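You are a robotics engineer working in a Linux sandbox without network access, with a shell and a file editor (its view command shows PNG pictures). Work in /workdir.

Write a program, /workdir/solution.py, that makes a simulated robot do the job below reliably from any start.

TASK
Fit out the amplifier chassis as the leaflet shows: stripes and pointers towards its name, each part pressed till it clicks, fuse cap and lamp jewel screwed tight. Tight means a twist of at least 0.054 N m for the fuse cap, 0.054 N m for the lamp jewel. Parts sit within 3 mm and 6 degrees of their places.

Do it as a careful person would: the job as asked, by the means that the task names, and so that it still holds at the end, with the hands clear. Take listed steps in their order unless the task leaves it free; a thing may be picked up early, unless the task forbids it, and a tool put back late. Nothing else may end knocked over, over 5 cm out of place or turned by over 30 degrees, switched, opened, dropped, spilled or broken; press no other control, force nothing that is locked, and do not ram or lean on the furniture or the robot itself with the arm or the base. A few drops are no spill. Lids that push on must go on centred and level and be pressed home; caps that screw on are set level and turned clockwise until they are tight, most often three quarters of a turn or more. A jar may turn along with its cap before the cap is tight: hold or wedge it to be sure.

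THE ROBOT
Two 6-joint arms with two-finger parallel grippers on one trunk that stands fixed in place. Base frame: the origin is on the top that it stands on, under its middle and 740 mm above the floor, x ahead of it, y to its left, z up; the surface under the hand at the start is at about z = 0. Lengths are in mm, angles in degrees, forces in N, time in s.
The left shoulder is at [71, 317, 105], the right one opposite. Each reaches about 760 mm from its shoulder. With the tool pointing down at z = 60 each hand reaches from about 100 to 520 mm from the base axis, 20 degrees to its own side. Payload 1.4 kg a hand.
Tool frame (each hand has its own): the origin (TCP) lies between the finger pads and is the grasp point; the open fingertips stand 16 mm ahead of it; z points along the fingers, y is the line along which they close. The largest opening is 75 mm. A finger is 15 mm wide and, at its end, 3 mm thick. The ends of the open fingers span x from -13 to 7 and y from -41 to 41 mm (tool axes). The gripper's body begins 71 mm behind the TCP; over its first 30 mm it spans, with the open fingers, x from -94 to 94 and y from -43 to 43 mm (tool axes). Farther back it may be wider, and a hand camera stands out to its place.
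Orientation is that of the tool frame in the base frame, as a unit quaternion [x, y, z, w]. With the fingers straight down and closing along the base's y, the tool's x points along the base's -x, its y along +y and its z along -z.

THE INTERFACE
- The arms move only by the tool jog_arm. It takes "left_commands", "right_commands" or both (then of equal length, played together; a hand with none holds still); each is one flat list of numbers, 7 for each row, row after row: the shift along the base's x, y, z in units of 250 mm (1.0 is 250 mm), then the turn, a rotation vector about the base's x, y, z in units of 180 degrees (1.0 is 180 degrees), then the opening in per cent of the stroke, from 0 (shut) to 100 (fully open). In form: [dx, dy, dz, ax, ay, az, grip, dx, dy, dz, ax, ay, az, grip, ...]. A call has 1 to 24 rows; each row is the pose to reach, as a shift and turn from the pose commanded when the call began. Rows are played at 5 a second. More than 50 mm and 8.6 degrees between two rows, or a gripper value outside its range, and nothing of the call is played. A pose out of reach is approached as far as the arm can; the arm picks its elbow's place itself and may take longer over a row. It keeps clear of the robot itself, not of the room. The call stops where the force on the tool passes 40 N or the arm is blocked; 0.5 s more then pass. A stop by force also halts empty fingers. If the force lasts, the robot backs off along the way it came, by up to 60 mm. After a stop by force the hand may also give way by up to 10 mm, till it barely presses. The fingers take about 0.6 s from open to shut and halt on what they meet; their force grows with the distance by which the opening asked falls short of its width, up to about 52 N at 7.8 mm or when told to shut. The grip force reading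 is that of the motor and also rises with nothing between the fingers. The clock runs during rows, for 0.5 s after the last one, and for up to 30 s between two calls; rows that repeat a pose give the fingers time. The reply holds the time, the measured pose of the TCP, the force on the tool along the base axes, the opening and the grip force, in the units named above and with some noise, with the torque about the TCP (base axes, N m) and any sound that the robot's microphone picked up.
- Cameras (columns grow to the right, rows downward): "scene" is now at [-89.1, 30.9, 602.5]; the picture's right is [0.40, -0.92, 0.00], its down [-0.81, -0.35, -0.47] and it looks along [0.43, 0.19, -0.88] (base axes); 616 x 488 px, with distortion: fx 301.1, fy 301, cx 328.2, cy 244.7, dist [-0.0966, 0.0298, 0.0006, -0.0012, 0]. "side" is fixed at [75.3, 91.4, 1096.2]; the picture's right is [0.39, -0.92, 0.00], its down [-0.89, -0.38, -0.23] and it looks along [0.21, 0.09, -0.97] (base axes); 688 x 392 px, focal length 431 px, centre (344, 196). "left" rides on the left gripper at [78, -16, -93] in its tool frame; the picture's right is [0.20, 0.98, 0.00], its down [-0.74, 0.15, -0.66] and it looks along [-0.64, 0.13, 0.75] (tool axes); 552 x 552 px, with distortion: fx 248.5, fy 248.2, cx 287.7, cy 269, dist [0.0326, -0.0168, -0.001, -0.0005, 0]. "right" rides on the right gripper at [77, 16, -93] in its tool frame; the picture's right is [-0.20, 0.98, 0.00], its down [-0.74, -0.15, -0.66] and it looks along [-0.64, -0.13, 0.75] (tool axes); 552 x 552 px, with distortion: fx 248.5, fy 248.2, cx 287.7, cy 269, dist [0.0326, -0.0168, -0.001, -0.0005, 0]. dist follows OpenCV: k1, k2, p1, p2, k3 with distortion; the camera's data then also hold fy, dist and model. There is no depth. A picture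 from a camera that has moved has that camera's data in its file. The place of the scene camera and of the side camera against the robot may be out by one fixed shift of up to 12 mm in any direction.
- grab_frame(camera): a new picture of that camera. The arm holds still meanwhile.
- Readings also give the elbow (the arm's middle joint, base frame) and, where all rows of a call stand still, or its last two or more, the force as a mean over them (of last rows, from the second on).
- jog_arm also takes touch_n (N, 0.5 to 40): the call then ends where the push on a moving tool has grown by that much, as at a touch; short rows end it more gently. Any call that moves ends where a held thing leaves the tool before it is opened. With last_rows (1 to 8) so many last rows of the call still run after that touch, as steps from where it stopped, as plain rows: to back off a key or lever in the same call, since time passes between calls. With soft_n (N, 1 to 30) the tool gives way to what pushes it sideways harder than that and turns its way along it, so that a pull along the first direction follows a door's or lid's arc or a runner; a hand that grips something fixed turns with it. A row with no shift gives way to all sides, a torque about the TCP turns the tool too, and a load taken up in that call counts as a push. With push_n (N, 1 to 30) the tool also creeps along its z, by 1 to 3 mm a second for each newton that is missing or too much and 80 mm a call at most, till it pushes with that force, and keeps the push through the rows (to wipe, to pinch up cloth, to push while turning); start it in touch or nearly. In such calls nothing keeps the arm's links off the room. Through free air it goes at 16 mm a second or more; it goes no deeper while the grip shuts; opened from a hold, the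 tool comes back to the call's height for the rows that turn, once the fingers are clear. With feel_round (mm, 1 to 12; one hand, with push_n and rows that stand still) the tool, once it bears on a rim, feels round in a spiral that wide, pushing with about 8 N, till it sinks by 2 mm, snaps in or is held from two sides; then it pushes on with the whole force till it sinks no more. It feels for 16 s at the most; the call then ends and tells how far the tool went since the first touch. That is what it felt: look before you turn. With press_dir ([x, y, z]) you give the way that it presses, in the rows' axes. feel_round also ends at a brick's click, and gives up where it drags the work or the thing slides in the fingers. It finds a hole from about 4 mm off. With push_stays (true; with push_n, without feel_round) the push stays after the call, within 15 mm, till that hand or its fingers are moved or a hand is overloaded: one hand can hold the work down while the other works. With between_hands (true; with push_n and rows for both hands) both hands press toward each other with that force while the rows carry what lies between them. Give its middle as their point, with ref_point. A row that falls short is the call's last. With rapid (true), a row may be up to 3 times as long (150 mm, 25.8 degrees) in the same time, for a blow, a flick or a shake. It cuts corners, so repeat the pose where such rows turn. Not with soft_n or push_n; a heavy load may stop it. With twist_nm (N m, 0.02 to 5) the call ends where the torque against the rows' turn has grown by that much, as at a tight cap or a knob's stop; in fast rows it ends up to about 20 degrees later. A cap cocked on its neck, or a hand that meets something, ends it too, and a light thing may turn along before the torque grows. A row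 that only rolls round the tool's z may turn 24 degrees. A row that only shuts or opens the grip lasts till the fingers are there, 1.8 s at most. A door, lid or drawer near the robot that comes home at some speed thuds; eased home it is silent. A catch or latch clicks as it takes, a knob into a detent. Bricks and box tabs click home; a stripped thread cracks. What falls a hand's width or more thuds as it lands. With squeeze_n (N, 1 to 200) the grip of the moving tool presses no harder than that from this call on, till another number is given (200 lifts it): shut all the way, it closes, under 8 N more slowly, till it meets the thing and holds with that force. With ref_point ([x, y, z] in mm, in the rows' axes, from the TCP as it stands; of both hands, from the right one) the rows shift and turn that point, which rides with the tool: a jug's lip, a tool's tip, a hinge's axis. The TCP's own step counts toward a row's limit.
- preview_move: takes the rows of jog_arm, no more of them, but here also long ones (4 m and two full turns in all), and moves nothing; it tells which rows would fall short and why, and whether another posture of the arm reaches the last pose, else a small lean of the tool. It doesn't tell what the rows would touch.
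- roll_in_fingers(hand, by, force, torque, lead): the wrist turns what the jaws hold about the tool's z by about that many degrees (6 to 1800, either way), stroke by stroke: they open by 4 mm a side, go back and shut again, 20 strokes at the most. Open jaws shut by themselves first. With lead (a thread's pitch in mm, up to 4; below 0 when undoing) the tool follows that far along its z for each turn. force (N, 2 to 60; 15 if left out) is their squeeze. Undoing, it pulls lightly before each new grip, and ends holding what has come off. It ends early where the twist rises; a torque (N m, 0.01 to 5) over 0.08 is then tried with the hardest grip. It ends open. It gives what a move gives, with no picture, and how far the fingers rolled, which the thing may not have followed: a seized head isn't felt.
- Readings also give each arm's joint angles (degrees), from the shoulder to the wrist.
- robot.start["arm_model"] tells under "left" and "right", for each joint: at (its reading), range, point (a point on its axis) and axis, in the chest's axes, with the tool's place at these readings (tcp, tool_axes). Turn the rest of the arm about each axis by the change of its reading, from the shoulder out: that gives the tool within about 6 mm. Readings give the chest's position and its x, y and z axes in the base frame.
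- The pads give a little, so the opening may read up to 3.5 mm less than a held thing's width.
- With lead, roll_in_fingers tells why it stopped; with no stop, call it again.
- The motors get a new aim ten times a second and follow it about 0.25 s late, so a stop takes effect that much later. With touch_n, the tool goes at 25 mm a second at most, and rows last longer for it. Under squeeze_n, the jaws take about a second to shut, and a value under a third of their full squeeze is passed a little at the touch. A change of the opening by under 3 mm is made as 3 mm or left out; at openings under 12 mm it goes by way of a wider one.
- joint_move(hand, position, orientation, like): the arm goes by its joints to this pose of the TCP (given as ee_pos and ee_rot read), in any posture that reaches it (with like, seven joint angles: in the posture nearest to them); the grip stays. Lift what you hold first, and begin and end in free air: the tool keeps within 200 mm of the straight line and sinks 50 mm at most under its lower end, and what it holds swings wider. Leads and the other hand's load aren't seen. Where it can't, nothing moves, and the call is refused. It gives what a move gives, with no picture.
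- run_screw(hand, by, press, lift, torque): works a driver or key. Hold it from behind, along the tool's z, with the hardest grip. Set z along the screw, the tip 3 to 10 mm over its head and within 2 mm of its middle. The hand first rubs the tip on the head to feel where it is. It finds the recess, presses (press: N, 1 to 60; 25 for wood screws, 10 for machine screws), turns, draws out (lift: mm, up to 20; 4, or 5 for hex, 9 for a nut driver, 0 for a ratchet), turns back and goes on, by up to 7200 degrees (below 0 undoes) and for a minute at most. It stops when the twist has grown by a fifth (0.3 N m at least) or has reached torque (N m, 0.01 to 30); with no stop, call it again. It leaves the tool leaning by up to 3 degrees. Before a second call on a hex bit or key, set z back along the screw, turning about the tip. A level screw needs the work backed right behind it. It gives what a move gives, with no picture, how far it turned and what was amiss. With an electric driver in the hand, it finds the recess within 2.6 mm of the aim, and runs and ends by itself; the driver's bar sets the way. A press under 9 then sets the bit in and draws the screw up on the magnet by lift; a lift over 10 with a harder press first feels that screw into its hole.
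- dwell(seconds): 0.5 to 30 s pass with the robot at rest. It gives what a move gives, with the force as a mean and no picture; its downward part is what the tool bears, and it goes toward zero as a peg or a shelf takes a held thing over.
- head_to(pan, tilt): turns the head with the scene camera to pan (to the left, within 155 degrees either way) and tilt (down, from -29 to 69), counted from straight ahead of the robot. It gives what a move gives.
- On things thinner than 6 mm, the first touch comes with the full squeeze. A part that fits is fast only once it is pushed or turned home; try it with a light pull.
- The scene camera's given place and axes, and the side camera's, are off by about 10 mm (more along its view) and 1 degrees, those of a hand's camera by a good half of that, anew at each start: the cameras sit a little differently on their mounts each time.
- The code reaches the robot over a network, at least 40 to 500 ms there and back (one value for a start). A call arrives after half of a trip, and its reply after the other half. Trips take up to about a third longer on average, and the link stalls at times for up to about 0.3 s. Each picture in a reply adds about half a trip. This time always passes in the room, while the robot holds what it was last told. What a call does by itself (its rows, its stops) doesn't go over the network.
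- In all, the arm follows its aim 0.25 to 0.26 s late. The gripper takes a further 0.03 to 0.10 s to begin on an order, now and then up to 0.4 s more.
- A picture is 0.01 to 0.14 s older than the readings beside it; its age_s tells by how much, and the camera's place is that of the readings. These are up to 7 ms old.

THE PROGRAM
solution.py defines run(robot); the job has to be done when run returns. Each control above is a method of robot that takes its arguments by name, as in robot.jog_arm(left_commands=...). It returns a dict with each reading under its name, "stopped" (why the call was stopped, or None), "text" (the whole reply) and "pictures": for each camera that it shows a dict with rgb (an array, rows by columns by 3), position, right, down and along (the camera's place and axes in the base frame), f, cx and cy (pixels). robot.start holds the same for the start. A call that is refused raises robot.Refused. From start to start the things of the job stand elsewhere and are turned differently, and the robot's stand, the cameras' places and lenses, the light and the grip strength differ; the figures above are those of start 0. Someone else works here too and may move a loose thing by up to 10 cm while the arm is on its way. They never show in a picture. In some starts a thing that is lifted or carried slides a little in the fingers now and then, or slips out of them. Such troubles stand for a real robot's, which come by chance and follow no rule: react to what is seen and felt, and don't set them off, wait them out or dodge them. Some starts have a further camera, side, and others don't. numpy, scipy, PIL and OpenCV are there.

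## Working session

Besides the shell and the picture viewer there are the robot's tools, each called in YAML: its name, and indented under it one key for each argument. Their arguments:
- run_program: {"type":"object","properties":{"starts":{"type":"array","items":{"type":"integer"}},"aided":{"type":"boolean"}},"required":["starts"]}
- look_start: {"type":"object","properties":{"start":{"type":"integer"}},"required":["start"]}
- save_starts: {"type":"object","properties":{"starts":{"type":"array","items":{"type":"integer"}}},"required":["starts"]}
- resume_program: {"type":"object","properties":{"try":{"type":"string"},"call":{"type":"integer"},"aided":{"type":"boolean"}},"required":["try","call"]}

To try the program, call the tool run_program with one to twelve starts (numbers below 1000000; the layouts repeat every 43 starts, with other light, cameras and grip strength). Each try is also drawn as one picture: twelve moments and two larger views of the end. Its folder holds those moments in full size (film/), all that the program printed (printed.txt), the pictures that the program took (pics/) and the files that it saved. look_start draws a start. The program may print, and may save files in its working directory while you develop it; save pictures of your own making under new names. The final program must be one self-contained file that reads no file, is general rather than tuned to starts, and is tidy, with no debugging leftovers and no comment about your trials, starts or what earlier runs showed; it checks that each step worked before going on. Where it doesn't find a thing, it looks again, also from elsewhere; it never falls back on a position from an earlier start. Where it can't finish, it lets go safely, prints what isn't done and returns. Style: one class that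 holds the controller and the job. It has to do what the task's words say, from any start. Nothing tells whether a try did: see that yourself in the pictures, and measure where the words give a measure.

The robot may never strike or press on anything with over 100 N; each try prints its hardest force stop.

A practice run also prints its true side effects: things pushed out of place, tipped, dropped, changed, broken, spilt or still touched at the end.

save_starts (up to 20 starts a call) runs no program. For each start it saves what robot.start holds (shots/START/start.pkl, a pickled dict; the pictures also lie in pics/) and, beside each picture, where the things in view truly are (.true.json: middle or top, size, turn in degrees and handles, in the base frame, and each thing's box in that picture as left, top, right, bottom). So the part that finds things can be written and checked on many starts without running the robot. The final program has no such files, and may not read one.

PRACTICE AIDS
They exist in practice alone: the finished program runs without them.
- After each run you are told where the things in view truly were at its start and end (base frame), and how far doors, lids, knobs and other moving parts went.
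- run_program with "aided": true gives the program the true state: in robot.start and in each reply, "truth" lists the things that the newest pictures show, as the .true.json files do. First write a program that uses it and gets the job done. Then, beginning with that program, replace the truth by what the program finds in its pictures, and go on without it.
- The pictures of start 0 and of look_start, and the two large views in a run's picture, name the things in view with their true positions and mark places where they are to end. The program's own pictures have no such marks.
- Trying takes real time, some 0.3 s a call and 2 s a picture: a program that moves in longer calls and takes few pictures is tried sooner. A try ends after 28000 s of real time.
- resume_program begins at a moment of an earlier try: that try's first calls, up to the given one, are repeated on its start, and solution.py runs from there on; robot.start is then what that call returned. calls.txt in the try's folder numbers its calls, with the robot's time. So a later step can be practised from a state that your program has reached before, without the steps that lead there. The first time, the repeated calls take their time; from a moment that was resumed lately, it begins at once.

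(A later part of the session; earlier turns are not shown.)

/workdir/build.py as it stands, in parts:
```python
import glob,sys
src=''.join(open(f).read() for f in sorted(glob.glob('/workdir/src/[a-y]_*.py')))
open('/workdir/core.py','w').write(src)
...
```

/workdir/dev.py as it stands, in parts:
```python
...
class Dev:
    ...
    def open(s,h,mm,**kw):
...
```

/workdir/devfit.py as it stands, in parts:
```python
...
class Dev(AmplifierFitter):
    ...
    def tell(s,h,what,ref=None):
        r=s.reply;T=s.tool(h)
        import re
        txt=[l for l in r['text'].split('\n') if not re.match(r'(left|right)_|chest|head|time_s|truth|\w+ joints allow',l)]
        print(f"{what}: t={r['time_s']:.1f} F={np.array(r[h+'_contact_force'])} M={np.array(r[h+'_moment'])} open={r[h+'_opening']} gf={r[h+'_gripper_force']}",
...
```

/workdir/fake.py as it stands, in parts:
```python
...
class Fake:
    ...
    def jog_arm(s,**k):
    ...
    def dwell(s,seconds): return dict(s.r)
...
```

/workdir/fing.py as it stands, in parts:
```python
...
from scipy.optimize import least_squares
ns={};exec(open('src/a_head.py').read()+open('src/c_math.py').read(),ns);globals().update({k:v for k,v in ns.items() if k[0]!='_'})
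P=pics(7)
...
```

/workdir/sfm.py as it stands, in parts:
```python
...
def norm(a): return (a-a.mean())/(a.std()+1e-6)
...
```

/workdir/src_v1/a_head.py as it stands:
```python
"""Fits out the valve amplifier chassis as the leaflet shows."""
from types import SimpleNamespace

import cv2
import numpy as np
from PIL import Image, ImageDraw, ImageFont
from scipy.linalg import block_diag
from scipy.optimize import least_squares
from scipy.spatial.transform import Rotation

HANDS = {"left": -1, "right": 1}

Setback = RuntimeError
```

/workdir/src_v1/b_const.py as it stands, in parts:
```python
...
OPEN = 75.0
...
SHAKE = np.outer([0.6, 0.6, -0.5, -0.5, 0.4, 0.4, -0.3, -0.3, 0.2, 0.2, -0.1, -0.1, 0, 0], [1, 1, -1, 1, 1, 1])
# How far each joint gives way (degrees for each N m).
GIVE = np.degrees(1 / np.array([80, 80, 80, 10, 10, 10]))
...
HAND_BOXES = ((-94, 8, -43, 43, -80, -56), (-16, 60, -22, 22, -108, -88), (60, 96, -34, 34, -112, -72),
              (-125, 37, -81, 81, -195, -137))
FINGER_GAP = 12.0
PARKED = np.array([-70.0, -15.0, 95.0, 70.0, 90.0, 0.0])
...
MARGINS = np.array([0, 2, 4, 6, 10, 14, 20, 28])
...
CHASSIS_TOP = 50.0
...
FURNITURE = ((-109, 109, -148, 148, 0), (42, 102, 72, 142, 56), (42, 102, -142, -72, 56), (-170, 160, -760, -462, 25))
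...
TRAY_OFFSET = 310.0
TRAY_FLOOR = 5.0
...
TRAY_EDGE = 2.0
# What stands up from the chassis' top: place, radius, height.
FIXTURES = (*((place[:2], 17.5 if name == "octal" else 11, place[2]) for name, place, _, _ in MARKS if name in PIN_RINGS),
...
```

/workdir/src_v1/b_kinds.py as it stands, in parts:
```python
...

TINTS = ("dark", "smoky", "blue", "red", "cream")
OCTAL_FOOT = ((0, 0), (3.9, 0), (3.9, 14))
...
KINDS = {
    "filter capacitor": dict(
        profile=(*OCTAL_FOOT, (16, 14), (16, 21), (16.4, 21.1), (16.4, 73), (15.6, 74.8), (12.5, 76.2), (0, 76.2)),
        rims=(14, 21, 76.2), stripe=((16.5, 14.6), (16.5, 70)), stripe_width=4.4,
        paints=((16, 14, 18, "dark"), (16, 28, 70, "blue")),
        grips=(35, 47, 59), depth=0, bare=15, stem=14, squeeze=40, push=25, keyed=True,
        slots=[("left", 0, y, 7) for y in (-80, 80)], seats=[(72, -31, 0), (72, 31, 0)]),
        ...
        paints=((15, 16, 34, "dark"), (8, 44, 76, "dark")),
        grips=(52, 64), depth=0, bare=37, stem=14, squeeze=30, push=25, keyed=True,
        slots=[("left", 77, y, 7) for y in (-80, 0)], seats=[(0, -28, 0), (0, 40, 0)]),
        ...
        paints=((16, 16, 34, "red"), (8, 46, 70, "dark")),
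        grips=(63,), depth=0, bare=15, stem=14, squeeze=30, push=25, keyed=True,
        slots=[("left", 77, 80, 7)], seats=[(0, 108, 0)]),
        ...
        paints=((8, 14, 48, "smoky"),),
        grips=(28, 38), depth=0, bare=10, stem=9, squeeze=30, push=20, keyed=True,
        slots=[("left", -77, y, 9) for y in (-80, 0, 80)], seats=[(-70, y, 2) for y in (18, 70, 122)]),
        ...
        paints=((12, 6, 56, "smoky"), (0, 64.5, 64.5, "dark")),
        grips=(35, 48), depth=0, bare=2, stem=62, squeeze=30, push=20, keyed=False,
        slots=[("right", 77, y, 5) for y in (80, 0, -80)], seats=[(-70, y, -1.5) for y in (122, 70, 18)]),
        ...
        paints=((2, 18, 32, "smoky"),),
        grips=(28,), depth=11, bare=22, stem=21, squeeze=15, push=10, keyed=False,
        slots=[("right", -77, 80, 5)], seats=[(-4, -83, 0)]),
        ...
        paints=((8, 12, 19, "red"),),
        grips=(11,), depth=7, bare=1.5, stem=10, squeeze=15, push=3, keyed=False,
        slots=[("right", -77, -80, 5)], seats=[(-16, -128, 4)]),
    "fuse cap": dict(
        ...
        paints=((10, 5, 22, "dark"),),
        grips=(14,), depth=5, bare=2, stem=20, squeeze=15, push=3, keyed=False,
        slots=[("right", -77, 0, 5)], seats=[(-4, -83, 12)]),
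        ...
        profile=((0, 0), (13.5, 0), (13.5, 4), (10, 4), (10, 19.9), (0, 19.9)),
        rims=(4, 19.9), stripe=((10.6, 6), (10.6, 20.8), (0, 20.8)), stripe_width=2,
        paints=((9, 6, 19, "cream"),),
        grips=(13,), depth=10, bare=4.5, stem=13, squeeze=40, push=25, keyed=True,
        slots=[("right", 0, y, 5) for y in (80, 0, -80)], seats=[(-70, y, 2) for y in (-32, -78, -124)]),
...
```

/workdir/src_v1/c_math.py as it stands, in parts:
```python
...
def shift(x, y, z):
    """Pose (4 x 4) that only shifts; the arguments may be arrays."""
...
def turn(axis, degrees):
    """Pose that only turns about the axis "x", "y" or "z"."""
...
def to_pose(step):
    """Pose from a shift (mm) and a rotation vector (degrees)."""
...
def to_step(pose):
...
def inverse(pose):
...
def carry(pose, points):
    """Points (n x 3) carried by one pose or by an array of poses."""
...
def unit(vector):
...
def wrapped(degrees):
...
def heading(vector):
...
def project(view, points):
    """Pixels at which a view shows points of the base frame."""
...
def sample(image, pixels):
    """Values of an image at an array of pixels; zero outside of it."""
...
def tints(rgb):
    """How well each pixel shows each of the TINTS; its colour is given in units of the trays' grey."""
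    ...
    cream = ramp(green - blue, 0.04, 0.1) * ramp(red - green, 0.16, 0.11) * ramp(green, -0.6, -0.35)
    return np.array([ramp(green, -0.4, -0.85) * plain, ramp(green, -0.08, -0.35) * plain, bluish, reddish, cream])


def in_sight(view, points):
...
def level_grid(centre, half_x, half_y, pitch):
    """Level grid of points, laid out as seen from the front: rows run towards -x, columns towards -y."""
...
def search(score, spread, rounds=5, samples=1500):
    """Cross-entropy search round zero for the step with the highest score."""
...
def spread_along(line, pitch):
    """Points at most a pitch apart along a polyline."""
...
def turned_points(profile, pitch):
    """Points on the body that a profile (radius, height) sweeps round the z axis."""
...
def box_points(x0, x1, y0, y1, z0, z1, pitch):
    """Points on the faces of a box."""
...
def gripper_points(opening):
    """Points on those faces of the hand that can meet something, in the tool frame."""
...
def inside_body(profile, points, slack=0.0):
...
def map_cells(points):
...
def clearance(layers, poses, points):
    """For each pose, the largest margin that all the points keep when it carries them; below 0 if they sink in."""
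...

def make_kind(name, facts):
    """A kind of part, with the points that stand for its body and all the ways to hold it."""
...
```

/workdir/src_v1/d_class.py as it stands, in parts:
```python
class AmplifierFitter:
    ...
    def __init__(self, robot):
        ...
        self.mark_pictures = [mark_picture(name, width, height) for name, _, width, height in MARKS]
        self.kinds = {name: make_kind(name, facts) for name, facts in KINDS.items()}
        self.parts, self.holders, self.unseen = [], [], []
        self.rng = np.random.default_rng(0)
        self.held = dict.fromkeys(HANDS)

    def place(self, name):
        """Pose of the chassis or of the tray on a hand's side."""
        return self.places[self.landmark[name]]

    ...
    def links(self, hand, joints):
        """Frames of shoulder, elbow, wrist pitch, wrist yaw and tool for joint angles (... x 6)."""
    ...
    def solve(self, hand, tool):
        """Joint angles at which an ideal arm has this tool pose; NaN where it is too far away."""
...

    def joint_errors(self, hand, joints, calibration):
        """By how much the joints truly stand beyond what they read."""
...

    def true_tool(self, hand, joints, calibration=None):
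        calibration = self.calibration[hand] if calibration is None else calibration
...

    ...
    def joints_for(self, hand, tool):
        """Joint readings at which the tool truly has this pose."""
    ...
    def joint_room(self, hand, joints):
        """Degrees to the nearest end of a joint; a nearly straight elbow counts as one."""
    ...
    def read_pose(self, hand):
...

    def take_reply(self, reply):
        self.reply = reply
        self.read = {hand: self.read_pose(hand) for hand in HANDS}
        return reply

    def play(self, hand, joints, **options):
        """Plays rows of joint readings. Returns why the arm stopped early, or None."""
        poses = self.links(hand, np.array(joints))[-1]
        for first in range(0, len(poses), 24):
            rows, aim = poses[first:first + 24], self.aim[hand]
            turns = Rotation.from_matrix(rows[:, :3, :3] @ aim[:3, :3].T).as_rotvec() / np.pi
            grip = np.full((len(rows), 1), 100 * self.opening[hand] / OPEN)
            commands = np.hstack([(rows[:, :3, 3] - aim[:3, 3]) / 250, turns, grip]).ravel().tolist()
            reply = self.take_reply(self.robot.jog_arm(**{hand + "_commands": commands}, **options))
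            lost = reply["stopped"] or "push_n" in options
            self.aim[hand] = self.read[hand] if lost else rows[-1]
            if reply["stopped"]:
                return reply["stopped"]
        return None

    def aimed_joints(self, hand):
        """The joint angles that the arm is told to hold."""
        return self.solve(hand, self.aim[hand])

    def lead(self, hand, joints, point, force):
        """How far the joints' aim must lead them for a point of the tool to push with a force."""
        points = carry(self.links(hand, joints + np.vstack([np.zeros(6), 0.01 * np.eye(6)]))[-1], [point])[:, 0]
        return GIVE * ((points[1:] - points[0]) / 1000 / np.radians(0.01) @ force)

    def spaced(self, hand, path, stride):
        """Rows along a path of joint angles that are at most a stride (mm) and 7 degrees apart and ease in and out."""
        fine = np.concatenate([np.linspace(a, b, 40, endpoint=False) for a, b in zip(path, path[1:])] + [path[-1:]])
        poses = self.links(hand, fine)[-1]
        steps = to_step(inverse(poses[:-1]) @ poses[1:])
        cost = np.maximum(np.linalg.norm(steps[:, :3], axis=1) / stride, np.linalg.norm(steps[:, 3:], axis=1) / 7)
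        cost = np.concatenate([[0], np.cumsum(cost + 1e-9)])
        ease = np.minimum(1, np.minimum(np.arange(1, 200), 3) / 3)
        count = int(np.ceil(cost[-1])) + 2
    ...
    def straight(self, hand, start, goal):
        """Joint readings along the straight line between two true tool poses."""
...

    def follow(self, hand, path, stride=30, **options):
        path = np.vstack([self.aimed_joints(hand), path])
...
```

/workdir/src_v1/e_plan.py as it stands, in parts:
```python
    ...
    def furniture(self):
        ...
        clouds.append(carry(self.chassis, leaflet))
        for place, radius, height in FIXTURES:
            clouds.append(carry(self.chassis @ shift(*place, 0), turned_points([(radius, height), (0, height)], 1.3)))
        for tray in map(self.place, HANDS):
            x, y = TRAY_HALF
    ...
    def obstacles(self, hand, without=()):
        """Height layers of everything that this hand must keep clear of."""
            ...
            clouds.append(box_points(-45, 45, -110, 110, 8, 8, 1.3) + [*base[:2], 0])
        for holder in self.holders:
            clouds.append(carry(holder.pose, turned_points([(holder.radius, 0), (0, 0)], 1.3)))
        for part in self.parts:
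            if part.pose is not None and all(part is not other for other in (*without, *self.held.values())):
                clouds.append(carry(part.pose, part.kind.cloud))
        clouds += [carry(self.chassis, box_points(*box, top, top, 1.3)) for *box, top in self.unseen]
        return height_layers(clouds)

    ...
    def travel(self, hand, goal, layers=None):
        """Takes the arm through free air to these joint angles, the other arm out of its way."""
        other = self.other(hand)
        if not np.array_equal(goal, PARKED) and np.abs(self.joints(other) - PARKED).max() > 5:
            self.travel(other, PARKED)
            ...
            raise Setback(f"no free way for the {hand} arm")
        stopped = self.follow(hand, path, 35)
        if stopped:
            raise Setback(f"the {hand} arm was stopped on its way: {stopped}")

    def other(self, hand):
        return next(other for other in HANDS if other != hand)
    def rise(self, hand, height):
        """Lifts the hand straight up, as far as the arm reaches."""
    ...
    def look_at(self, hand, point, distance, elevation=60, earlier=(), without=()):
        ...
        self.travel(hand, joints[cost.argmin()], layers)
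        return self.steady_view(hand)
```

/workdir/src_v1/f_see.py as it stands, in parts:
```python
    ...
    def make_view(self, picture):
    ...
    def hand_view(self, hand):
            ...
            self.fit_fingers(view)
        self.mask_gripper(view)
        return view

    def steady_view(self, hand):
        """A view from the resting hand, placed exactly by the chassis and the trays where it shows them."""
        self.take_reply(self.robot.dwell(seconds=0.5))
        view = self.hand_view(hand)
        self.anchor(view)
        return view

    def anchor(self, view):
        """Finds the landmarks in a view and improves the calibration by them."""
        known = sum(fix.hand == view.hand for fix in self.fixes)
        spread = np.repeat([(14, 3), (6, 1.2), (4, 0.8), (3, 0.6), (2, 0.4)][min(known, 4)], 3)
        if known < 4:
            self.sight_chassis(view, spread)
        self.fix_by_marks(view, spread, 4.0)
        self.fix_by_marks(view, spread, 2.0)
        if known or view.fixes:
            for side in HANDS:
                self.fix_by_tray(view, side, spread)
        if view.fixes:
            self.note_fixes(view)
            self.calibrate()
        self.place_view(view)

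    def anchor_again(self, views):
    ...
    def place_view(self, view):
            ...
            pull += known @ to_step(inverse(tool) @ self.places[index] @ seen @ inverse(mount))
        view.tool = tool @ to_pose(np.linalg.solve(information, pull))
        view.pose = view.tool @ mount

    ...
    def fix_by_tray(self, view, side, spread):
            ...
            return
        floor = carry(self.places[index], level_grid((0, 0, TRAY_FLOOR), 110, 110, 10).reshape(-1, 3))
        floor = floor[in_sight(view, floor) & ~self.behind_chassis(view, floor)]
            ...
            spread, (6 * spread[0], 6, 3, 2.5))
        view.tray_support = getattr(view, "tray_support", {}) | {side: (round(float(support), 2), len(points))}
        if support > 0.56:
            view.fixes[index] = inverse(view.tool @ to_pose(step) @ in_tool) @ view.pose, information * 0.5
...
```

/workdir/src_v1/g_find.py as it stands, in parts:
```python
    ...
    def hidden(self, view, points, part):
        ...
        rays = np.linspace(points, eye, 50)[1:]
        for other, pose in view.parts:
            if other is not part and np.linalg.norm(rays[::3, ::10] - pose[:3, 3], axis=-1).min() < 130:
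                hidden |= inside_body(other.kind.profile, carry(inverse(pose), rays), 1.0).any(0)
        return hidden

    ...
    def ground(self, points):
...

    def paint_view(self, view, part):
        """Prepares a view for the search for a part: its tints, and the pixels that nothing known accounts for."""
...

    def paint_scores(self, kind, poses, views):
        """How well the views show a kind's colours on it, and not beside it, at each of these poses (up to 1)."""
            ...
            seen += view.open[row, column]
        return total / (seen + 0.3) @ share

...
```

```bash
cd /workdir && python3 - <<'E'
import re
def sub(f,a,b,n=1):
    s=open('src/'+f).read();assert a in s,(f,a);open('src/'+f,'w').write(s.replace(a,b) if n==0 else s.replace(a,b,n))
def between(f,a,b,new):
    s=open('src/'+f).read();i=s.index(a);j=s.index(b,i) if b else len(s);open('src/'+f,'w').write(s[:i]+new+s[j:])
sub('a_head.py','from types','import re\nfrom types')
# constants
between('b_const.py',"# What stands up from",None,'''# The chassis' colour in units of the trays' grey.
CHASSIS_SHADE = 0.83
# Sockets and holders: radius and height.
FIXTURES = {"octal": (17.4, 13.3), "noval": (11, 11), "ring": (9, 12.3), "post": (6.8, 20), "lamp": (6.5, 17),
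            "shaft": (3, 15)}
''')
sub('b_const.py',"# How far each joint gives","# A slight wobble of all joints lets a part that is being lowered find its socket.\nDITHER = np.array([0.3, 0.3, -0.4, 0.7, 0.6, 0.4])\n# How far each joint gives")
s=open('src/b_kinds.py').read()
s=s.replace('"red", "cream")','"red", "cream", "yellow")')
s=s.replace('stripe_width=4.4,','stripe_width=4.4, stripe_tint="yellow",').replace('stripe_width=2,','stripe_width=2, stripe_tint="smoky",')
rows=[('grips=(35, 47, 59), depth=0, bare=15, stem=14, squeeze=40, push=25, keyed=True,','grips=(37, 50, 64), depth=0, bare=15, squeeze=40,\n        holder="octal", socket="octal", stem=14, rest=7.5, fastening="press",'),
('grips=(52, 64), depth=0, bare=37, stem=14, squeeze=30, push=25, keyed=True,','grips=(56, 70), depth=0, bare=37, squeeze=30,\n        holder="octal", socket="octal", stem=14, rest=7.5, fastening="press",'),
('grips=(63,), depth=0, bare=15, stem=14, squeeze=30, push=25, keyed=True,','grips=(63,), depth=0, bare=15, squeeze=30,\n        holder="octal", socket="octal", stem=14, rest=7.5, fastening="press",'),
('grips=(28, 38), depth=0, bare=10, stem=9, squeeze=30, push=20, keyed=True,','grips=(28, 38), depth=0, bare=10, squeeze=30,\n        holder="noval", socket="noval", stem=9, rest=6, fastening="press",'),
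('grips=(35, 48), depth=0, bare=2, stem=62, squeeze=30, push=20, keyed=False,','grips=(38, 52), depth=0, bare=2, squeeze=30,\n        holder=None, socket=None, stem=62, rest=3.5, fastening="press",'),
('grips=(28,), depth=11, bare=22, stem=21, squeeze=15, push=10, keyed=False,','grips=(28,), depth=11, bare=22, squeeze=25,\n        holder="ring", socket="post", stem=20.5, rest=0, fastening=None,'),
('grips=(11,), depth=7, bare=1.5, stem=10, squeeze=15, push=3, keyed=False,','grips=(11,), depth=7, bare=1.5, squeeze=25,\n        holder=None, socket="lamp", stem=16, rest=3, fastening="screw",'),
('grips=(14,), depth=5, bare=2, stem=20, squeeze=15, push=3, keyed=False,','grips=(14,), depth=5, bare=2, squeeze=25,\n        holder=None, socket="post", stem=8.5, rest=3, fastening="screw",'),
('grips=(13,), depth=10, bare=4.5, stem=13, squeeze=40, push=25, keyed=True,','grips=(13,), depth=8, bare=4.5, squeeze=40,\n        holder=None, socket="shaft", stem=13, rest=6, fastening="press",')]
for a,b in rows: assert a in s,a;s=s.replace(a,b)
s=s.replace('(-16, -128, 4)','(-16, -128, 1)')
open('src/b_kinds.py','w').write(s)
sub('c_math.py','''    return np.array([ramp(green, -0.4, -0.85) * plain, ramp(green, -0.08, -0.35) * plain, bluish, reddish, cream])''',
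'''    yellow = ramp(green - blue, 0.4, 0.7) * ramp(red - green, 0.4, 0.25)
    dark, smoky = ramp(green, -0.4, -0.85) * plain, ramp(green, -0.08, -0.35) * plain
    return np.array([dark, smoky, bluish, reddish, cream, yellow])''')
between('c_math.py','def make_kind',None,'''def make_shape(profile, rims):
    radii, heights = np.transpose(profile)
    return SimpleNamespace(profile=profile, rims=rims, radius=radii.max(), height=heights.max(),
                           cloud=turned_points(profile, 1.3), hull=turned_points(profile, 11))


def paint_dabs(kind):
    """Where a kind's colours show and where not: towards the eye, aside, height, tint, share of the score."""
    radii, heights = np.transpose(kind.profile)
    dabs = []
    for radius, low, high, tint in kind.paints:
        levels = np.linspace(low, high, 2 + int((high - low) / 14))
        share = 0.5 / len(levels) / len(kind.paints)
        for z, side in product(levels, (-1, 1)):
            beside = np.interp(z, heights, radii) + 7
            dabs.append((0.85 * radius, side * 0.5 * radius, z, TINTS.index(tint), share))
            dabs.append((0, side * beside, min(z, kind.height - 4), TINTS.index(tint), -share / 2))
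    return np.array(dabs, np.float32)


def ways_to_hold(kind):
    """The tool's poses in a part's frame, by style (tilt and height of the grip) and azimuth."""
    tilt, grip = (a.ravel() for a in np.meshgrid(np.arange(-90, 91, 10), kind.grips))
    tools = shift(0, 0, grip) @ turn("y", 180 - tilt) @ shift(1.5, 0, -kind.depth)
    tips = carry(tools, [(-5, 0, 16), (5.5, 0, 16), (-17, 0, 1)])[..., 2].min(1)
    palm = carry(tools, spread_along(PALM, 5))
    beside = np.linalg.norm(palm[..., :2], axis=-1) > kind.radius + 6
    usable = (tips >= kind.bare) & (beside | (palm[..., 2] > kind.height + 6)).all(1)
    cosine, sine = np.cos(np.radians(tilt)) + 1e-3, np.abs(np.sin(np.radians(tilt))) + 1e-3
    retreat = np.minimum((kind.height - tips + 14) / cosine, (kind.radius + 30 - kind.depth * sine) / sine)
    return SimpleNamespace(tool=turn("z", AZIMUTHS) @ tools[usable, None], tilt=tilt[usable], retreat=retreat[usable])


def make_kind(name, facts):
    kind = make_shape(facts["profile"], facts["rims"])
    vars(kind).update(facts, name=name)
    kind.dabs, kind.grasps = paint_dabs(kind), ways_to_hold(kind)
    radii, heights = np.transpose(kind.profile)
    kind.width = 2 * np.interp(kind.grips, heights, radii).min()
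    kind.opening = 2 * kind.radius + FINGER_GAP
    return kind


def turn_costs(here, there):
    """From the costs of all grasps at two places: those of each move, by hand, style, azimuth and turn on the way."""
    count = len(AZIMUTHS)
    return here[..., None] + there[..., (np.arange(count)[:, None] + np.arange(count)) % count]

''')
sub('a_head.py','from types','from itertools import product\nfrom types')
sub('b_const.py','FINGER_GAP','PALM = ((-94, 0, -56), (8, 0, -56), (8, 0, -88), (60, 0, -88), (60, 0, -72), (96, 0, -72))\nAZIMUTHS = np.arange(0, 360, 10)\nFINGER_GAP')
# class
between('d_class.py','        self.kinds = ','    def place(','''        self.kinds = {name: make_kind(name, facts) for name, facts in KINDS.items()}
        self.parts, self.seats, self.holders, self.unseen = [], [], [], []
        self.rng = np.random.default_rng(0)
        self.held = dict.fromkeys(HANDS)
        self.greys = {hand: [] for hand in HANDS}
        self.clicks = 0

''')
between('d_class.py','    def joint_errors','    def true_tool','''    def levers(self, hand, joints, point):
        """The torque (N m) in each joint for each newton that acts downward on a point of the tool."""
        shoulder, elbow, pitch, yaw, tool = self.links(hand, joints)
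        point = (tool[..., :3, :3] * np.asarray(point)[..., None, :]).sum(-1) + tool[..., :3, 3]
        torques = [(np.cross(point - frame[..., :3, 3], [0, 0, -1e-3]) * frame[..., :3, axis]).sum(-1)
                   for frame, axis in ((shoulder, 1), (elbow, 1), (pitch, 1), (yaw, 0), (yaw, 2))]
        return np.stack([0 * torques[0], *torques], -1) * [1, 1, 1, 1, HANDS[hand], HANDS[hand]]

    def joint_errors(self, hand, joints, calibration):
        """By how much the joints truly stand beyond what they read."""
        return calibration[:6] + self.levers(hand, joints, (-44, 0, -86)) * [0, *calibration[12:16], 0]

''')
between('d_class.py','    def take_reply','    def spaced','''    def take_reply(self, reply):
        self.reply = reply
        self.read = {hand: self.read_pose(hand) for hand in HANDS}
        self.clicks += bool(re.search("heard:.*(snap|click)", reply["text"]))
        return reply

    def play(self, hand, joints, **options):
        """Plays rows of joint readings."""
        poses = self.links(hand, np.array(joints))[-1]
        if not np.isfinite(poses).all():
            raise Setback(f"the {hand} arm does not reach that far")
        for first in range(0, len(poses), 24):
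            rows, aim = poses[first:first + 24], self.aim[hand]
            turns = Rotation.from_matrix(rows[:, :3, :3] @ aim[:3, :3].T).as_rotvec() / np.pi
            grip = np.full((len(rows), 1), 100 * self.opening[hand] / OPEN)
            commands = np.hstack([(rows[:, :3, 3] - aim[:3, 3]) / 250, turns, grip]).ravel().tolist()
            try:
                reply = self.take_reply(self.robot.jog_arm(**{hand + "_commands": commands}, **options))
            except self.robot.Refused as refusal:
                raise Setback(f"a move of the {hand} arm was refused: {refusal}") from None
            self.aim[hand] = rows[-1]
            short = re.search(r"out of reach.*?row (\\d+)(.*short by ([\\d.]+) mm)?", reply["text"])
            if reply["stopped"]:
                self.aim[hand] = self.read[hand]
                raise Setback(f"the {hand} arm was stopped: {reply['stopped']}")
            if short:
                before, wanted = [aim, *rows][int(short[1]) - 1:int(short[1]) + 1]
                step = to_step(inverse(before) @ wanted)
                reached = 1 - float(short[3] or 0) / (np.linalg.norm(step[:3]) + 1e-6)
                self.aim[hand] = before @ to_pose(step * max(reached, 0))
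                raise Setback(f"the {hand} arm fell short: {short[0]}")

    def aimed_joints(self, hand):
        """The joint angles that the arm is told to hold."""
        return self.solve(hand, self.aim[hand])

''')
between('d_class.py','    def follow',None,'''    def follow(self, hand, path, stride=30):
        rows = self.spaced(hand, np.vstack([self.aimed_joints(hand), path]), stride)
        self.play(hand, [*rows, rows[-1]])

    def glide(self, hand, goal, stride=15):
        """Moves the tool straight to a true pose."""
        start = self.true_tool(hand, self.aimed_joints(hand))
        path = self.straight(hand, start, goal)[1:]
        if not np.isfinite(path).all():
            raise Setback(f"the {hand} arm does not reach that far")
        self.follow(hand, path, stride)

    def settle(self, hand, tolerance=0.9):
        """Shakes off the joints' friction and makes up for a load, so that the free tool stands where it should."""
        joints, trim = self.aimed_joints(hand), np.eye(4)
        for _ in range(3):
            self.play(hand, joints + SHAKE)
            gap = to_step(inverse(self.aim[hand]) @ self.read[hand])
            miss = np.linalg.norm(gap[:3])
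            if miss < tolerance:
                return
            nudge = to_pose(gap * (1 if miss > 2 else 0.6))
            self.aim[hand], trim = self.aim[hand] @ nudge, trim @ nudge
        if miss > 2.5:
            self.aim[hand] = self.aim[hand] @ inverse(trim)
            self.follow(hand, [joints])
            raise Setback(f"the {hand} hand is caught on something")

    def set_opening(self, hand, opening, **options):
        self.opening[hand] = float(np.clip(opening, 0, OPEN))
        self.play(hand, [self.aimed_joints(hand)] * 3, **options)
        return self.reply[hand + "_opening"]
''')
# obstacles
between('e_plan.py','        for place, radius, height in FIXTURES','        for tray in','''        for spot in self.seats + self.holders:
            if spot.fixture:
                clouds.append(carry(self.fixture_pose(spot), spot.fixture.kind.cloud))
''')
between('e_plan.py','        for holder in self.holders','        for part in','')
sub('e_plan.py','''        clouds += [carry(self.chassis, box_points(*box, top, top, 1.3)) for *box, top in self.unseen]
''','''        clouds += self.unseen
''')
between('e_plan.py','        stopped = self.follow','    def other','''        self.follow(hand, path, 35)

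''')
sub('e_plan.py','''        if not np.array_equal(goal, PARKED) and''','''        if not np.isfinite(goal).all():
            raise Setback(f"the {hand} arm does not reach that far")
        if not np.array_equal(goal, PARKED) and''')
sub('e_plan.py','        return self.steady_view(hand)','        self.take_reply(self.robot.dwell(seconds=0.5))\n        return self.steady_view(hand)')
# seeing
between('f_see.py','        self.take_reply(self.robot.dwell','    def anchor(','''        view = self.hand_view(hand)
        self.anchor(view)
        return view

    def grey_level(self, view):
        """The colour that the trays' grey has in a view, as its exposure changes from picture to picture."""
        def shown(name, half_x, half_y, height):
            points = carry(self.place(name), level_grid((0, 0, height), half_x, half_y, 10).reshape(-1, 3))
            return sample(view.rgb, project(view, points[in_sight(view, points) & ~self.behind_chassis(view, points)])) + 1

        floors = np.vstack([shown(side, 110, 110, TRAY_FLOOR) for side in HANDS])
        greys = self.greys[view.hand]
        if len(floors) > 50:
            greys.append(np.median(floors, 0))
        usual = np.median(greys, 0) if greys else np.full(3, 110.0)
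        levels = np.concatenate([floors[:, 1], shown("chassis", 100, 140, 0.5)[:, 1] / CHASSIS_SHADE])
        return (usual * (np.median(levels) / usual[1] if len(levels) > 30 else 1)).astype(np.float32)

''')
sub('f_see.py','''        self.mask_gripper(view)
        return view''','''        self.mask_gripper(view)
        view.grey_level = self.grey_level(view)
        return view''')
between('f_see.py','        floor = carry(self.places[index], level_grid','        greyest','''        red, _, blue = cv2.split(cv2.GaussianBlur(view.rgb / view.grey_level, (0, 0), 0.6))
''')
between('f_see.py','        view.tray_support','        if support > 0.56','')
sub('f_see.py','''        view.tool = tool @ to_pose(np.linalg.solve(information, pull))
''','''        view.wobble = to_pose(np.linalg.solve(information, pull))
        view.tool = tool @ view.wobble
''')
between('g_find.py','    def paint_view','    def paint_scores','''    def prepare(self, views, part):
        """Prepares views for a part: their tints, and the pixels that nothing else accounts for."""
        shapes = [carry(other.pose, other.kind.hull) for other in self.parts if other is not part and other.pose is not None]
        shapes += [carry(self.chassis, box_points(*box, 0, top, 30)) for *box, top in FURNITURE[1:3]]
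        shapes += [turned_points([(62, 0), (62, 150)], 30) + [*base[:2], 0] for base in self.base.values()]
        box, lid = (carry(self.chassis, box_points(*FURNITURE[0][:4], low, 0, 30)) for low in (-CHASSIS_TOP, 0))
        for view in views:
            if not hasattr(view, "tints"):
                view.tints = tints(view.rgb / view.grey_level)
            view.open = np.ones_like(view.free)
            for shape, value in ((box, 0), (lid, 1), *((shape, 0) for shape in shapes)):
                ahead = shape[(shape - view.pose[:3, 3]) @ view.pose[:3, 2] > 10]
                if len(ahead):
                    cv2.fillConvexPoly(view.open, cv2.convexHull(np.round(project(view, ahead)).astype(np.int32)), value)
            view.open *= view.free

''')
sub('g_find.py','return total / (seen + 0.3) @ share','return (total + 0.12) / (seen + 0.3) @ share')
sub('g_find.py','''        for other, pose in view.parts:
            if other is not part and np.linalg.norm(rays[::3, ::10] - pose[:3, 3], axis=-1).min() < 130:
                hidden |= inside_body(other.kind.profile, carry(inverse(pose), rays), 1.0).any(0)
''','''        for other in self.parts:
            if other is not part and other.pose is not None:
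                local = carry(inverse(other.pose), rays)
                if np.hypot(local[::2, ::8, 0], local[::2, ::8, 1]).min(initial=99) < 35:
                    hidden |= inside_body(other.kind.profile, local, 1.0).any(0)
''')
E
rm src/h_grasp.py
cat >> src/g_find.py <<'E'

    def judge(self, part, pose, views):
        """A part's pose fitted to the views, and how sure they make it that the part is there (1 is fairly sure)."""
        middle = pose @ shift(0, 0, part.kind.height / 2)
        spread = (2.5, 2.5, 0.4, 0.8, 0.8, 0) if is_upright(pose) else (3, 3, 3, 4, 4, 0)
        pose, support = self.fit_part(part, pose, views, spread, middle, part.sunk - 1)
        if len(views) > 1:
            counts = [len(self.part_outline(view, part, pose, part.sunk - 1, False)[0]) for view in views]
            supports = [self.fit_part(part, pose, [view], (1, 1, 1, 0.3, 0.3, 0), middle, part.sunk - 1, reaches=(4, 2))[1]
                        for view in views]
            support = np.dot(counts, supports) / (sum(counts) + 20)
        paint = self.paint_scores(part.kind, pose[None], views)[0]
        return pose, min(paint + 1.6 * support, 5 * paint, 4.5 * support)

    def find_stripe(self, part, views):
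        """Turns a part's pose to where the views show its stripe, or else to where they could not have shown it."""
        kind, yaws = part.kind, np.arange(-180, 180, 3)
        line = spread_along([(-radius, 0, height) for radius, height in kind.stripe], 2.5)[1:-1]
        lines = carry(turn("z", yaws), np.vstack([line + [0, k * (kind.stripe_width / 2 + 2), 0] for k in (0, -1, 1)]))
        middles, total, seen = lines[:, :len(line)].reshape(-1, 3), 0.0, 0.0
        for view in views:
            eye = carry(inverse(part.pose), view.pose[None, :3, 3])[0]
            facing = ((unit(middles * [1, 1, 0]) * unit(eye - middles)).sum(1) > 0.12) | (middles[:, 2] > kind.height)
            shown = (facing & ~self.hidden(view, carry(part.pose, middles), part)).reshape(len(yaws), -1)
            values = sample(view.tints[TINTS.index(kind.stripe_tint)], project(view, carry(part.pose, lines)))
            on, left, right = np.split(values, 3, 1)
            total += ((on - np.maximum(left, right)).clip(0) * shown).mean(1)
            seen += shown.mean(1)
        scores = np.convolve(np.tile(total / (seen + 0.2), 3), [0.25, 0.5, 0.25], "same")[len(yaws):-len(yaws)]
        if scores.max() > 0.22:
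            part.pose = part.pose @ turn("z", yaws[scores.argmax()])
            fitted, _ = self.fit_part(part, part.pose, views, (0, 0, 0, 0, 0, 4), None, part.sunk - 1, True, (3, 2))
            part.pose, part.turn_known = fitted, True
        elif not part.turn_known:
            part.pose = part.pose @ turn("z", 180 + heading(seen @ turn("z", yaws)[:, :2, 0]))
        return scores.max() > 0.22

    def measure(self, part, views):
        """Measures a resting part anew. False if the views don't show it where it was."""
        self.prepare(views, part)
        start = part.pose
        if is_upright(start):
            start = shift(*start[:2, 3], part.foot) @ turn("z", heading(start[:3, 0]))
        pose, sureness = self.judge(part, start, views)
        if sureness < 1:
            return False
        part.pose = pose
        if part.kind.stripe and is_upright(pose):
            self.find_stripe(part, views)
        return True

    def best_match(self, part, views, centre, reach, rejected=()):
        """The pose round a place at which the views show a part best, or None."""
        self.prepare(views, part)
        part.sunk, best = 0, (0.85, None)
        for pose in self.candidates(part, views, centre, reach):
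            if all(np.linalg.norm(pose[:3, 3] - other[:3, 3]) > 15 for other in rejected):
                pose, sureness = self.judge(part, pose, views)
                best = max(best, (sureness, pose), key=lambda match: match[0])
        return best[1]

    def look(self, point, distance, earlier=(), without=()):
        """A view of a point, by the nearer hand if it can."""
        nearer = min(HANDS, key=lambda hand: np.linalg.norm(self.base[hand] - point))
        for hand in (nearer, self.other(nearer)):
            try:
                self.set_opening(hand, OPEN)
                return self.look_at(hand, point, distance, 62, earlier, without)
            except Setback as setback:
                last = setback
        raise last

    def lose(self, part):
        part.last, part.pose, part.turn_known = part.pose[:3, 3], None, False

    def locate(self, part, views=()):
        """Looks for a missing part, first round the place where it was last, then further and further away."""
        views, rejected = list(views), []
        rounds = [(0, 0)] * 2 + [radius * turn("z", angle)[:2, 0] for radius in (110, 220) for angle in range(90, 450, 60)]
        for offset in rounds:
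            spot = part.last + [*offset, 0]
            spot[2] = self.ground(spot[None])[0] + 20
            self.unseen = [turned_points([(200, part.kind.height + 15), (0, part.kind.height + 15)], 1.3) + part.last * [1, 1, 0]]
            try:
                if views or np.any(offset):
                    match = self.best_match(part, views[-5:], part.last, 280, rejected)
                    if match is not None and self.confirm(part, match):
                        return
                    rejected += [] if match is None else [match]
                for _ in range(1 if views else 2):
                    views.append(self.look(spot, 210, views[-2:]))
            except Setback:
                continue
            finally:
                self.unseen = []
        raise Setback(f"a {part.kind.name} is not to be found")

    def confirm(self, part, pose):
        """Takes two close views of where a part seems to be, and measures it if it is there."""
        middle = carry(pose, [(0, 0, part.kind.height / 2)])[0]
        part.pose, views = pose, []
        try:
            for _ in range(2):
                views.append(self.look(middle, 165, views, [part]))
        finally:
            part.pose = None
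        part.pose = self.best_match(part, views, middle, 30)
        if part.pose is not None:
            self.note_support(part)
            if not self.measure(part, views):
                part.pose = None
        return part.pose is not None

    def note_support(self, part):
        """Notes from a part's pose whether it stands in a holder or a socket, and how high."""
        part.sunk, part.foot, part.spot = 0, self.ground(part.pose[None, :3, 3])[0], None
        for spot in self.seats + self.holders:
            gap = self.where(spot)[:3, 3] - part.pose[:3, 3]
            if spot.suits(part) and is_upright(part.pose) and np.linalg.norm(gap[:2]) < 5:
                rest = part.kind.rest if spot.final else 0
                part.sunk, part.foot, part.spot = spot.sunk - rest, self.where(spot)[2, 3] + rest, spot
E
cat > src/h_move.py <<'E'

    # ------------------------------------------------------------ choosing a move

    def where(self, spot):
        """Pose of a part that is at home in a spot."""
        return self.place(spot.landmark) @ spot.local

    def fixture_pose(self, spot):
        return self.place(spot.landmark) @ spot.fixture.local

    def grasp_costs(self, hand, kind, grasps, pose, layers, rise, push=0.0):
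        """What each grasp of a part at this pose costs; infinite if it can't be made.

        The hand comes and goes along its fingers, the part goes straight up or down by the rise."""
        tools = pose @ grasps.tool
        stations = np.stack([*(tools @ shift(0, 0, -share * grasps.retreat)[:, None] for share in (0, 0.5, 1)),
                             shift(0, 0, rise / 2) @ tools, shift(0, 0, rise) @ tools], -3)
        joints = self.joints_for(hand, stations)
        room = self.joint_room(hand, joints).min(-1)
        if push:
            pushing = joints[..., 0, :] + push * GIVE * self.levers(hand, joints[..., 0, :], inverse(grasps.tool)[..., :3, 3])
            camera = carry(self.links(hand, pushing)[-1], box_points(*HAND_BOXES[2], 35)) - self.base[hand]
            room = np.minimum(room, self.joint_room(hand, pushing))
            room[np.linalg.norm(camera[..., :2], axis=-1).min(-1) < 62] = -1
        usable = room > 1.5
        margin = np.full(room.shape, -99.0)
        margin[usable] = clearance(layers, stations[usable], gripper_points(kind.opening)).min(-1)
        cost = 10 / (1 + margin.clip(0) / 1.5) + 4 / (1 + room.clip(0) / 4) + (grasps.tilt[:, None] / 45) ** 2
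        return np.where(margin >= 0, cost, np.inf)

    def has_room(self, kind, spot, layers):
        """Whether a part fits into a spot and can be lowered into it."""
        pose = self.where(spot)
        body = carry(pose, kind.hull)
        body = body[(kind.hull[:, 2] > spot.sunk + 4) & (body[:, 2] > self.ground(pose[None, :3, 3])[0] + 6)]
        return clearance(layers, np.eye(4), body) >= 2

    def free_spots(self, part, layers, lying):
        """Some bare places, well apart, where a part could be stood or laid."""
        kind, spots = part.kind, []
        grid = carry(self.chassis, level_grid((-30, 30, 0), 160, 480, 10).reshape(-1, 3))
        grid[:, 2] = self.ground(grid)
        bare = layers[-1][map_cells(grid)] < grid[:, 2] + MARGINS[-1] + 1
        for step in MARGINS[-1] * turn("z", np.arange(0, 360, 45))[:, :3, 0]:
            bare &= self.ground(grid + step) == grid[:, 2]
        grid = grid[bare]
        near = part.pose[:3, 3] if lying else (part.pose[:3, 3] + self.chassis[:3, 3]) / 2
        for _ in range(7 if lying else 14):
            if not len(grid):
                break
            point = grid[np.linalg.norm(grid - near, axis=1).argmin()]
            grid = grid[np.linalg.norm(grid - point, axis=1) > 65]
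            poses = [np.eye(4)]
            if lying:
                poses = turn("z", np.arange(0, 360, 30)) @ shift(0, 0, kind.radius) @ turn("y", 90) @ shift(0, 0, -kind.height / 2)
            spots += [make_spot("chassis", inverse(self.chassis) @ shift(*point) @ pose) for pose in poses]
        return spots

    def stands(self, part, seat, layers):
        """The spots in which a part can stand for a while."""
        kind = part.kind
        if kind.holder is None:
            spots = self.free_spots(part, layers, False)
        else:
            spots = [holder for holder in self.holders if holder.suits(part)]
            if seat and kind.socket == "octal":
                spots.append(make_spot("chassis", seat.local @ shift(0, 0, kind.rest), kind.stem - kind.rest, seat.fixture))
        return [spot for spot in spots if self.has_room(kind, spot, layers)]

    def plan_move(self, part, seat):
        """The first of the moves that take a part to a seat best, directly or by way of other spots, or None."""
        kind, count = part.kind, len(AZIMUTHS)
        layers = {hand: self.obstacles(hand, [part]) for hand in HANDS}

        def costs(pose, sunk, push=0.0):
            return np.array([self.grasp_costs(hand, kind, kind.grasps, pose, layers[hand], sunk + RISE, push) for hand in HANDS])

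        def stop(spot, grasps, onward):
            return SimpleNamespace(spot=spot, grasps=grasps, onward=onward)

        here = costs(part.pose, part.sunk)
        onward = np.where((AZIMUTHS == 0) | (kind.stripe is None), 0.0, np.inf)
        stops = [stop(seat, costs(self.where(seat), seat.sunk, PUSHES[-1] * (kind.fastening == "press")), onward)]
        if kind.socket and not self.has_room(kind, seat, layers["left"]) or not np.isfinite(here).any():
            return None
        best = None
        for detours in range(4):
            if detours:
                spots = self.stands(part, seat, layers["left"])
                if detours > 1 and not is_upright(part.pose):
                    spots = [spot for spot in self.free_spots(part, layers["left"], True) if self.has_room(kind, spot, layers["left"])]
                for spot, later in product(spots, [list(stops)]):
                    grasps, onward = costs(self.where(spot), spot.sunk), np.full(count, np.inf)
                    for after in later if np.isfinite(grasps).any() else ():
                        moves = turn_costs(grasps, after.grasps).min((0, 1, 2))
                        onward = np.minimum(onward, turn_costs(moves, after.onward).min(0) + DETOUR)
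                    stops.append(stop(spot, grasps, onward))
            for option in stops:
                if option.spot.final and kind.stripe and not part.turn_known:
                    continue
                onward = option.onward if is_upright(part.pose) or kind.stripe is None else option.onward.min()
                totals = turn_costs(here, option.grasps) + onward + 1e-3 * np.abs(wrapped(AZIMUTHS))
                if totals.min() < (best.cost if best else np.inf):
                    hand, style, azimuth, swing = np.unravel_index(totals.argmin(), totals.shape)
                    best = SimpleNamespace(
                        cost=totals.min(), part=part, hand=list(HANDS)[hand], grasp=kind.grasps.tool[style, azimuth],
                        retreat=kind.grasps.retreat[style], spot=option.spot, yaw=AZIMUTHS[swing])
            if best and best.cost < 14 + 30 * detours:
                break
        return best
E
cat > src/i_hand.py <<'E'

    # ------------------------------------------------------------ handling a part

    def holds(self, hand):
        return self.reply[hand + "_opening"] > max(self.held[hand].kind.width - 7, 2.5)

    def pick(self, move):
        """Takes a part and lifts it clear of its holder."""
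        hand, part, kind = move.hand, move.part, move.part.kind
        tool, planned = part.pose @ move.grasp, part.pose
        self.set_opening(hand, kind.opening)
        self.travel(hand, self.joints_for(hand, tool @ shift(0, 0, -move.retreat)))
        for attempt in range(5):
            self.settle(hand)
            view = self.steady_view(hand)
            if not self.measure(part, [view]):
                self.lose(part)
                self.glide(hand, tool @ shift(0, 0, -move.retreat))
                raise Setback(f"a {kind.name} is not where it was")
            turned = heading((inverse(planned) @ part.pose)[:3, 0])
            if attempt == 0 and (abs(turned) > 20 or np.linalg.norm((part.pose - planned)[:3, 3]) > 6):
                raise Setback(f"a {kind.name} stands otherwise than it seemed")
            tool = part.pose @ turn("z", -turned) @ move.grasp
            if attempt and (np.abs((inverse(view.tool) @ tool)[:3, 3]) < np.multiply((1.2, 1.5, 1.2), attempt)).all():
                break
            self.glide(hand, tool @ inverse(view.wobble))
        self.set_opening(hand, 0, squeeze_n=kind.squeeze)
        self.held[hand] = part
        if not self.holds(hand) or self.reply[hand + "_opening"] > 2 * kind.radius + 2:
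            self.let_go(hand, move.retreat)
            raise Setback(f"the {hand} hand did not get hold of a {kind.name}")
        part.in_hand = inverse(view.tool) @ part.pose
        part.in_hand = part.gripped = shift(0, -part.in_hand[1, 3], 0) @ part.in_hand
        if not move.spot.final or kind.stripe is None:
            move.yaw += turned
        rise, part.sunk, part.spot = part.sunk + RISE, 0, None
        self.glide(hand, shift(0, 0, rise) @ tool @ inverse(view.wobble), 6)

    def let_go(self, hand, retreat):
        """Opens the fingers and draws them back."""
        part, self.held[hand] = self.held[hand], None
        self.set_opening(hand, part.kind.opening)
        self.glide(hand, self.true_tool(hand, self.aimed_joints(hand)) @ shift(0, 0, -retreat))

    def measure_held(self, hand, view, striped):
        """Measures how a part sits in the fingers: as it was gripped, unless it has clearly slid or tipped."""
        part = self.held[hand]
        gripped = view.tool @ part.gripped
        local = inverse(part.gripped)
        frame = gripped @ shift(0, 0, local[2, 3]) @ turn("z", heading(local[:3, 1]) - 90)
        within = inverse(frame) @ gripped
        self.prepare([view], part)
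        firm, support = self.fit_part(part, gripped, [view], (1.0, 0.25, 0.5, 0.4, 1.2, 0), frame, reaches=(4, 2))
        spread = np.array((3, 1e-3, 4, 1e-3, 10, 1e-3))
        step = search(lambda steps: self.paint_scores(part.kind, frame @ to_pose(steps) @ within, [view])
                      - 0.01 * ((steps / spread) ** 2).sum(1), spread, 4, 600)
        moved = frame @ to_pose(step)
        slid, slid_support = self.fit_part(part, moved @ within, [view], (3, 0.25, 4, 0.4, 6, 0), moved, reaches=(12, 5, 2))
        part.pose = slid if slid_support > support + 0.08 else firm
        if striped and not self.find_stripe(part, [view]) and not part.turn_known:
            raise Setback(f"the stripe of a {part.kind.name} does not show")
        part.in_hand = inverse(view.tool) @ part.pose
        if slid_support > support + 0.08:
            part.gripped = part.in_hand

    def sight_goal(self, hand, spot, yaw):
        """Looks at the held part and its spot; returns the tool's pose at which it is at home there."""
        part = self.held[hand]
        self.settle(hand)
        view = self.steady_view(hand)
        self.measure_held(hand, view, spot.final and part.kind.stripe is not None)
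        goal = self.where(spot) @ turn("z", yaw)
        if spot.fixture and (spot.landmark != "chassis" or view.marks < 4):
            expected = self.fixture_pose(spot)
            seen, support = self.fit_part(spot.fixture, expected, [view], (1.5, 1.5, 0.3, 0, 0, 0), reaches=(6, 2.5))
            if support > 0.45:
                goal = seen @ inverse(expected) @ goal
        return goal @ inverse(part.in_hand) @ inverse(view.wobble)

    def lower(self, hand, tool, top, bottom):
        """Lowers the held part with a slight wobble; returns how far above its goal it stays."""
        count = 4 * int(min(top - bottom, 40) / 4)
        heights = [*np.linspace(top, bottom, count + 2), bottom, bottom]
        wobble = np.outer([1, 1, -1, -1] * (count // 4) + [0.5, -0.5, 0, 0], DITHER)
        self.play(hand, self.joints_for(hand, shift(0, 0, heights) @ tool) + wobble)
        return self.foot_gap(hand, tool)[2]

    def foot_gap(self, hand, tool):
        """How far the held part's foot is from where it would be with the tool at a pose."""
        return ((self.tool(hand) - tool) @ self.held[hand].in_hand)[:3, 3]

    def press(self, hand, tool):
        """Presses the held part straight down, harder and harder, till it clicks."""
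        joints = self.joints_for(hand, tool)
        lead = GIVE * self.levers(hand, joints, self.held[hand].in_hand[:3, 3])
        try:
            for before, force in zip((0, *PUSHES), PUSHES):
                if self.clicks or np.linalg.norm(self.foot_gap(hand, tool)[:2]) > 3 + before / 8:
                    break
                self.play(hand, joints + np.outer([*np.linspace(before, force, 7)[1:], force], lead))
        finally:
            self.follow(hand, [joints], 8)
        return self.clicks > 0

    def put(self, hand, spot, yaw, retreat):
        """Puts the held part into a spot, presses it home if that is its seat, and lets go."""
        part = self.held[hand]
        kind, rest = part.kind, part.kind.rest if spot.final else 0
        above = lambda height: shift(0, 0, spot.sunk + height) @ tool
        tool = self.where(spot) @ turn("z", yaw) @ inverse(part.in_hand)
        self.travel(hand, self.joints_for(hand, above(RISE)))
        tool = self.sight_goal(hand, spot, yaw)
        for offset in PECKS:
            if clearance(self.obstacles(hand), tool, gripper_points(2 * kind.radius)) < -1.5:
                raise Setback(f"a {kind.name} sits too badly in the fingers")
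            self.glide(hand, above(4), 6)
            tool = shift(*offset, 0) @ self.sight_goal(hand, spot, yaw)
            self.glide(hand, above(3), 6)
            self.clicks = 0
            height = self.lower(hand, tool, spot.sunk + 3, rest - (5 if spot.sunk else 2))
            if not spot.sunk or height < rest + min(4, (spot.sunk - rest) / 2):
                if not spot.final or kind.fastening != "press" or self.press(hand, tool):
                    break
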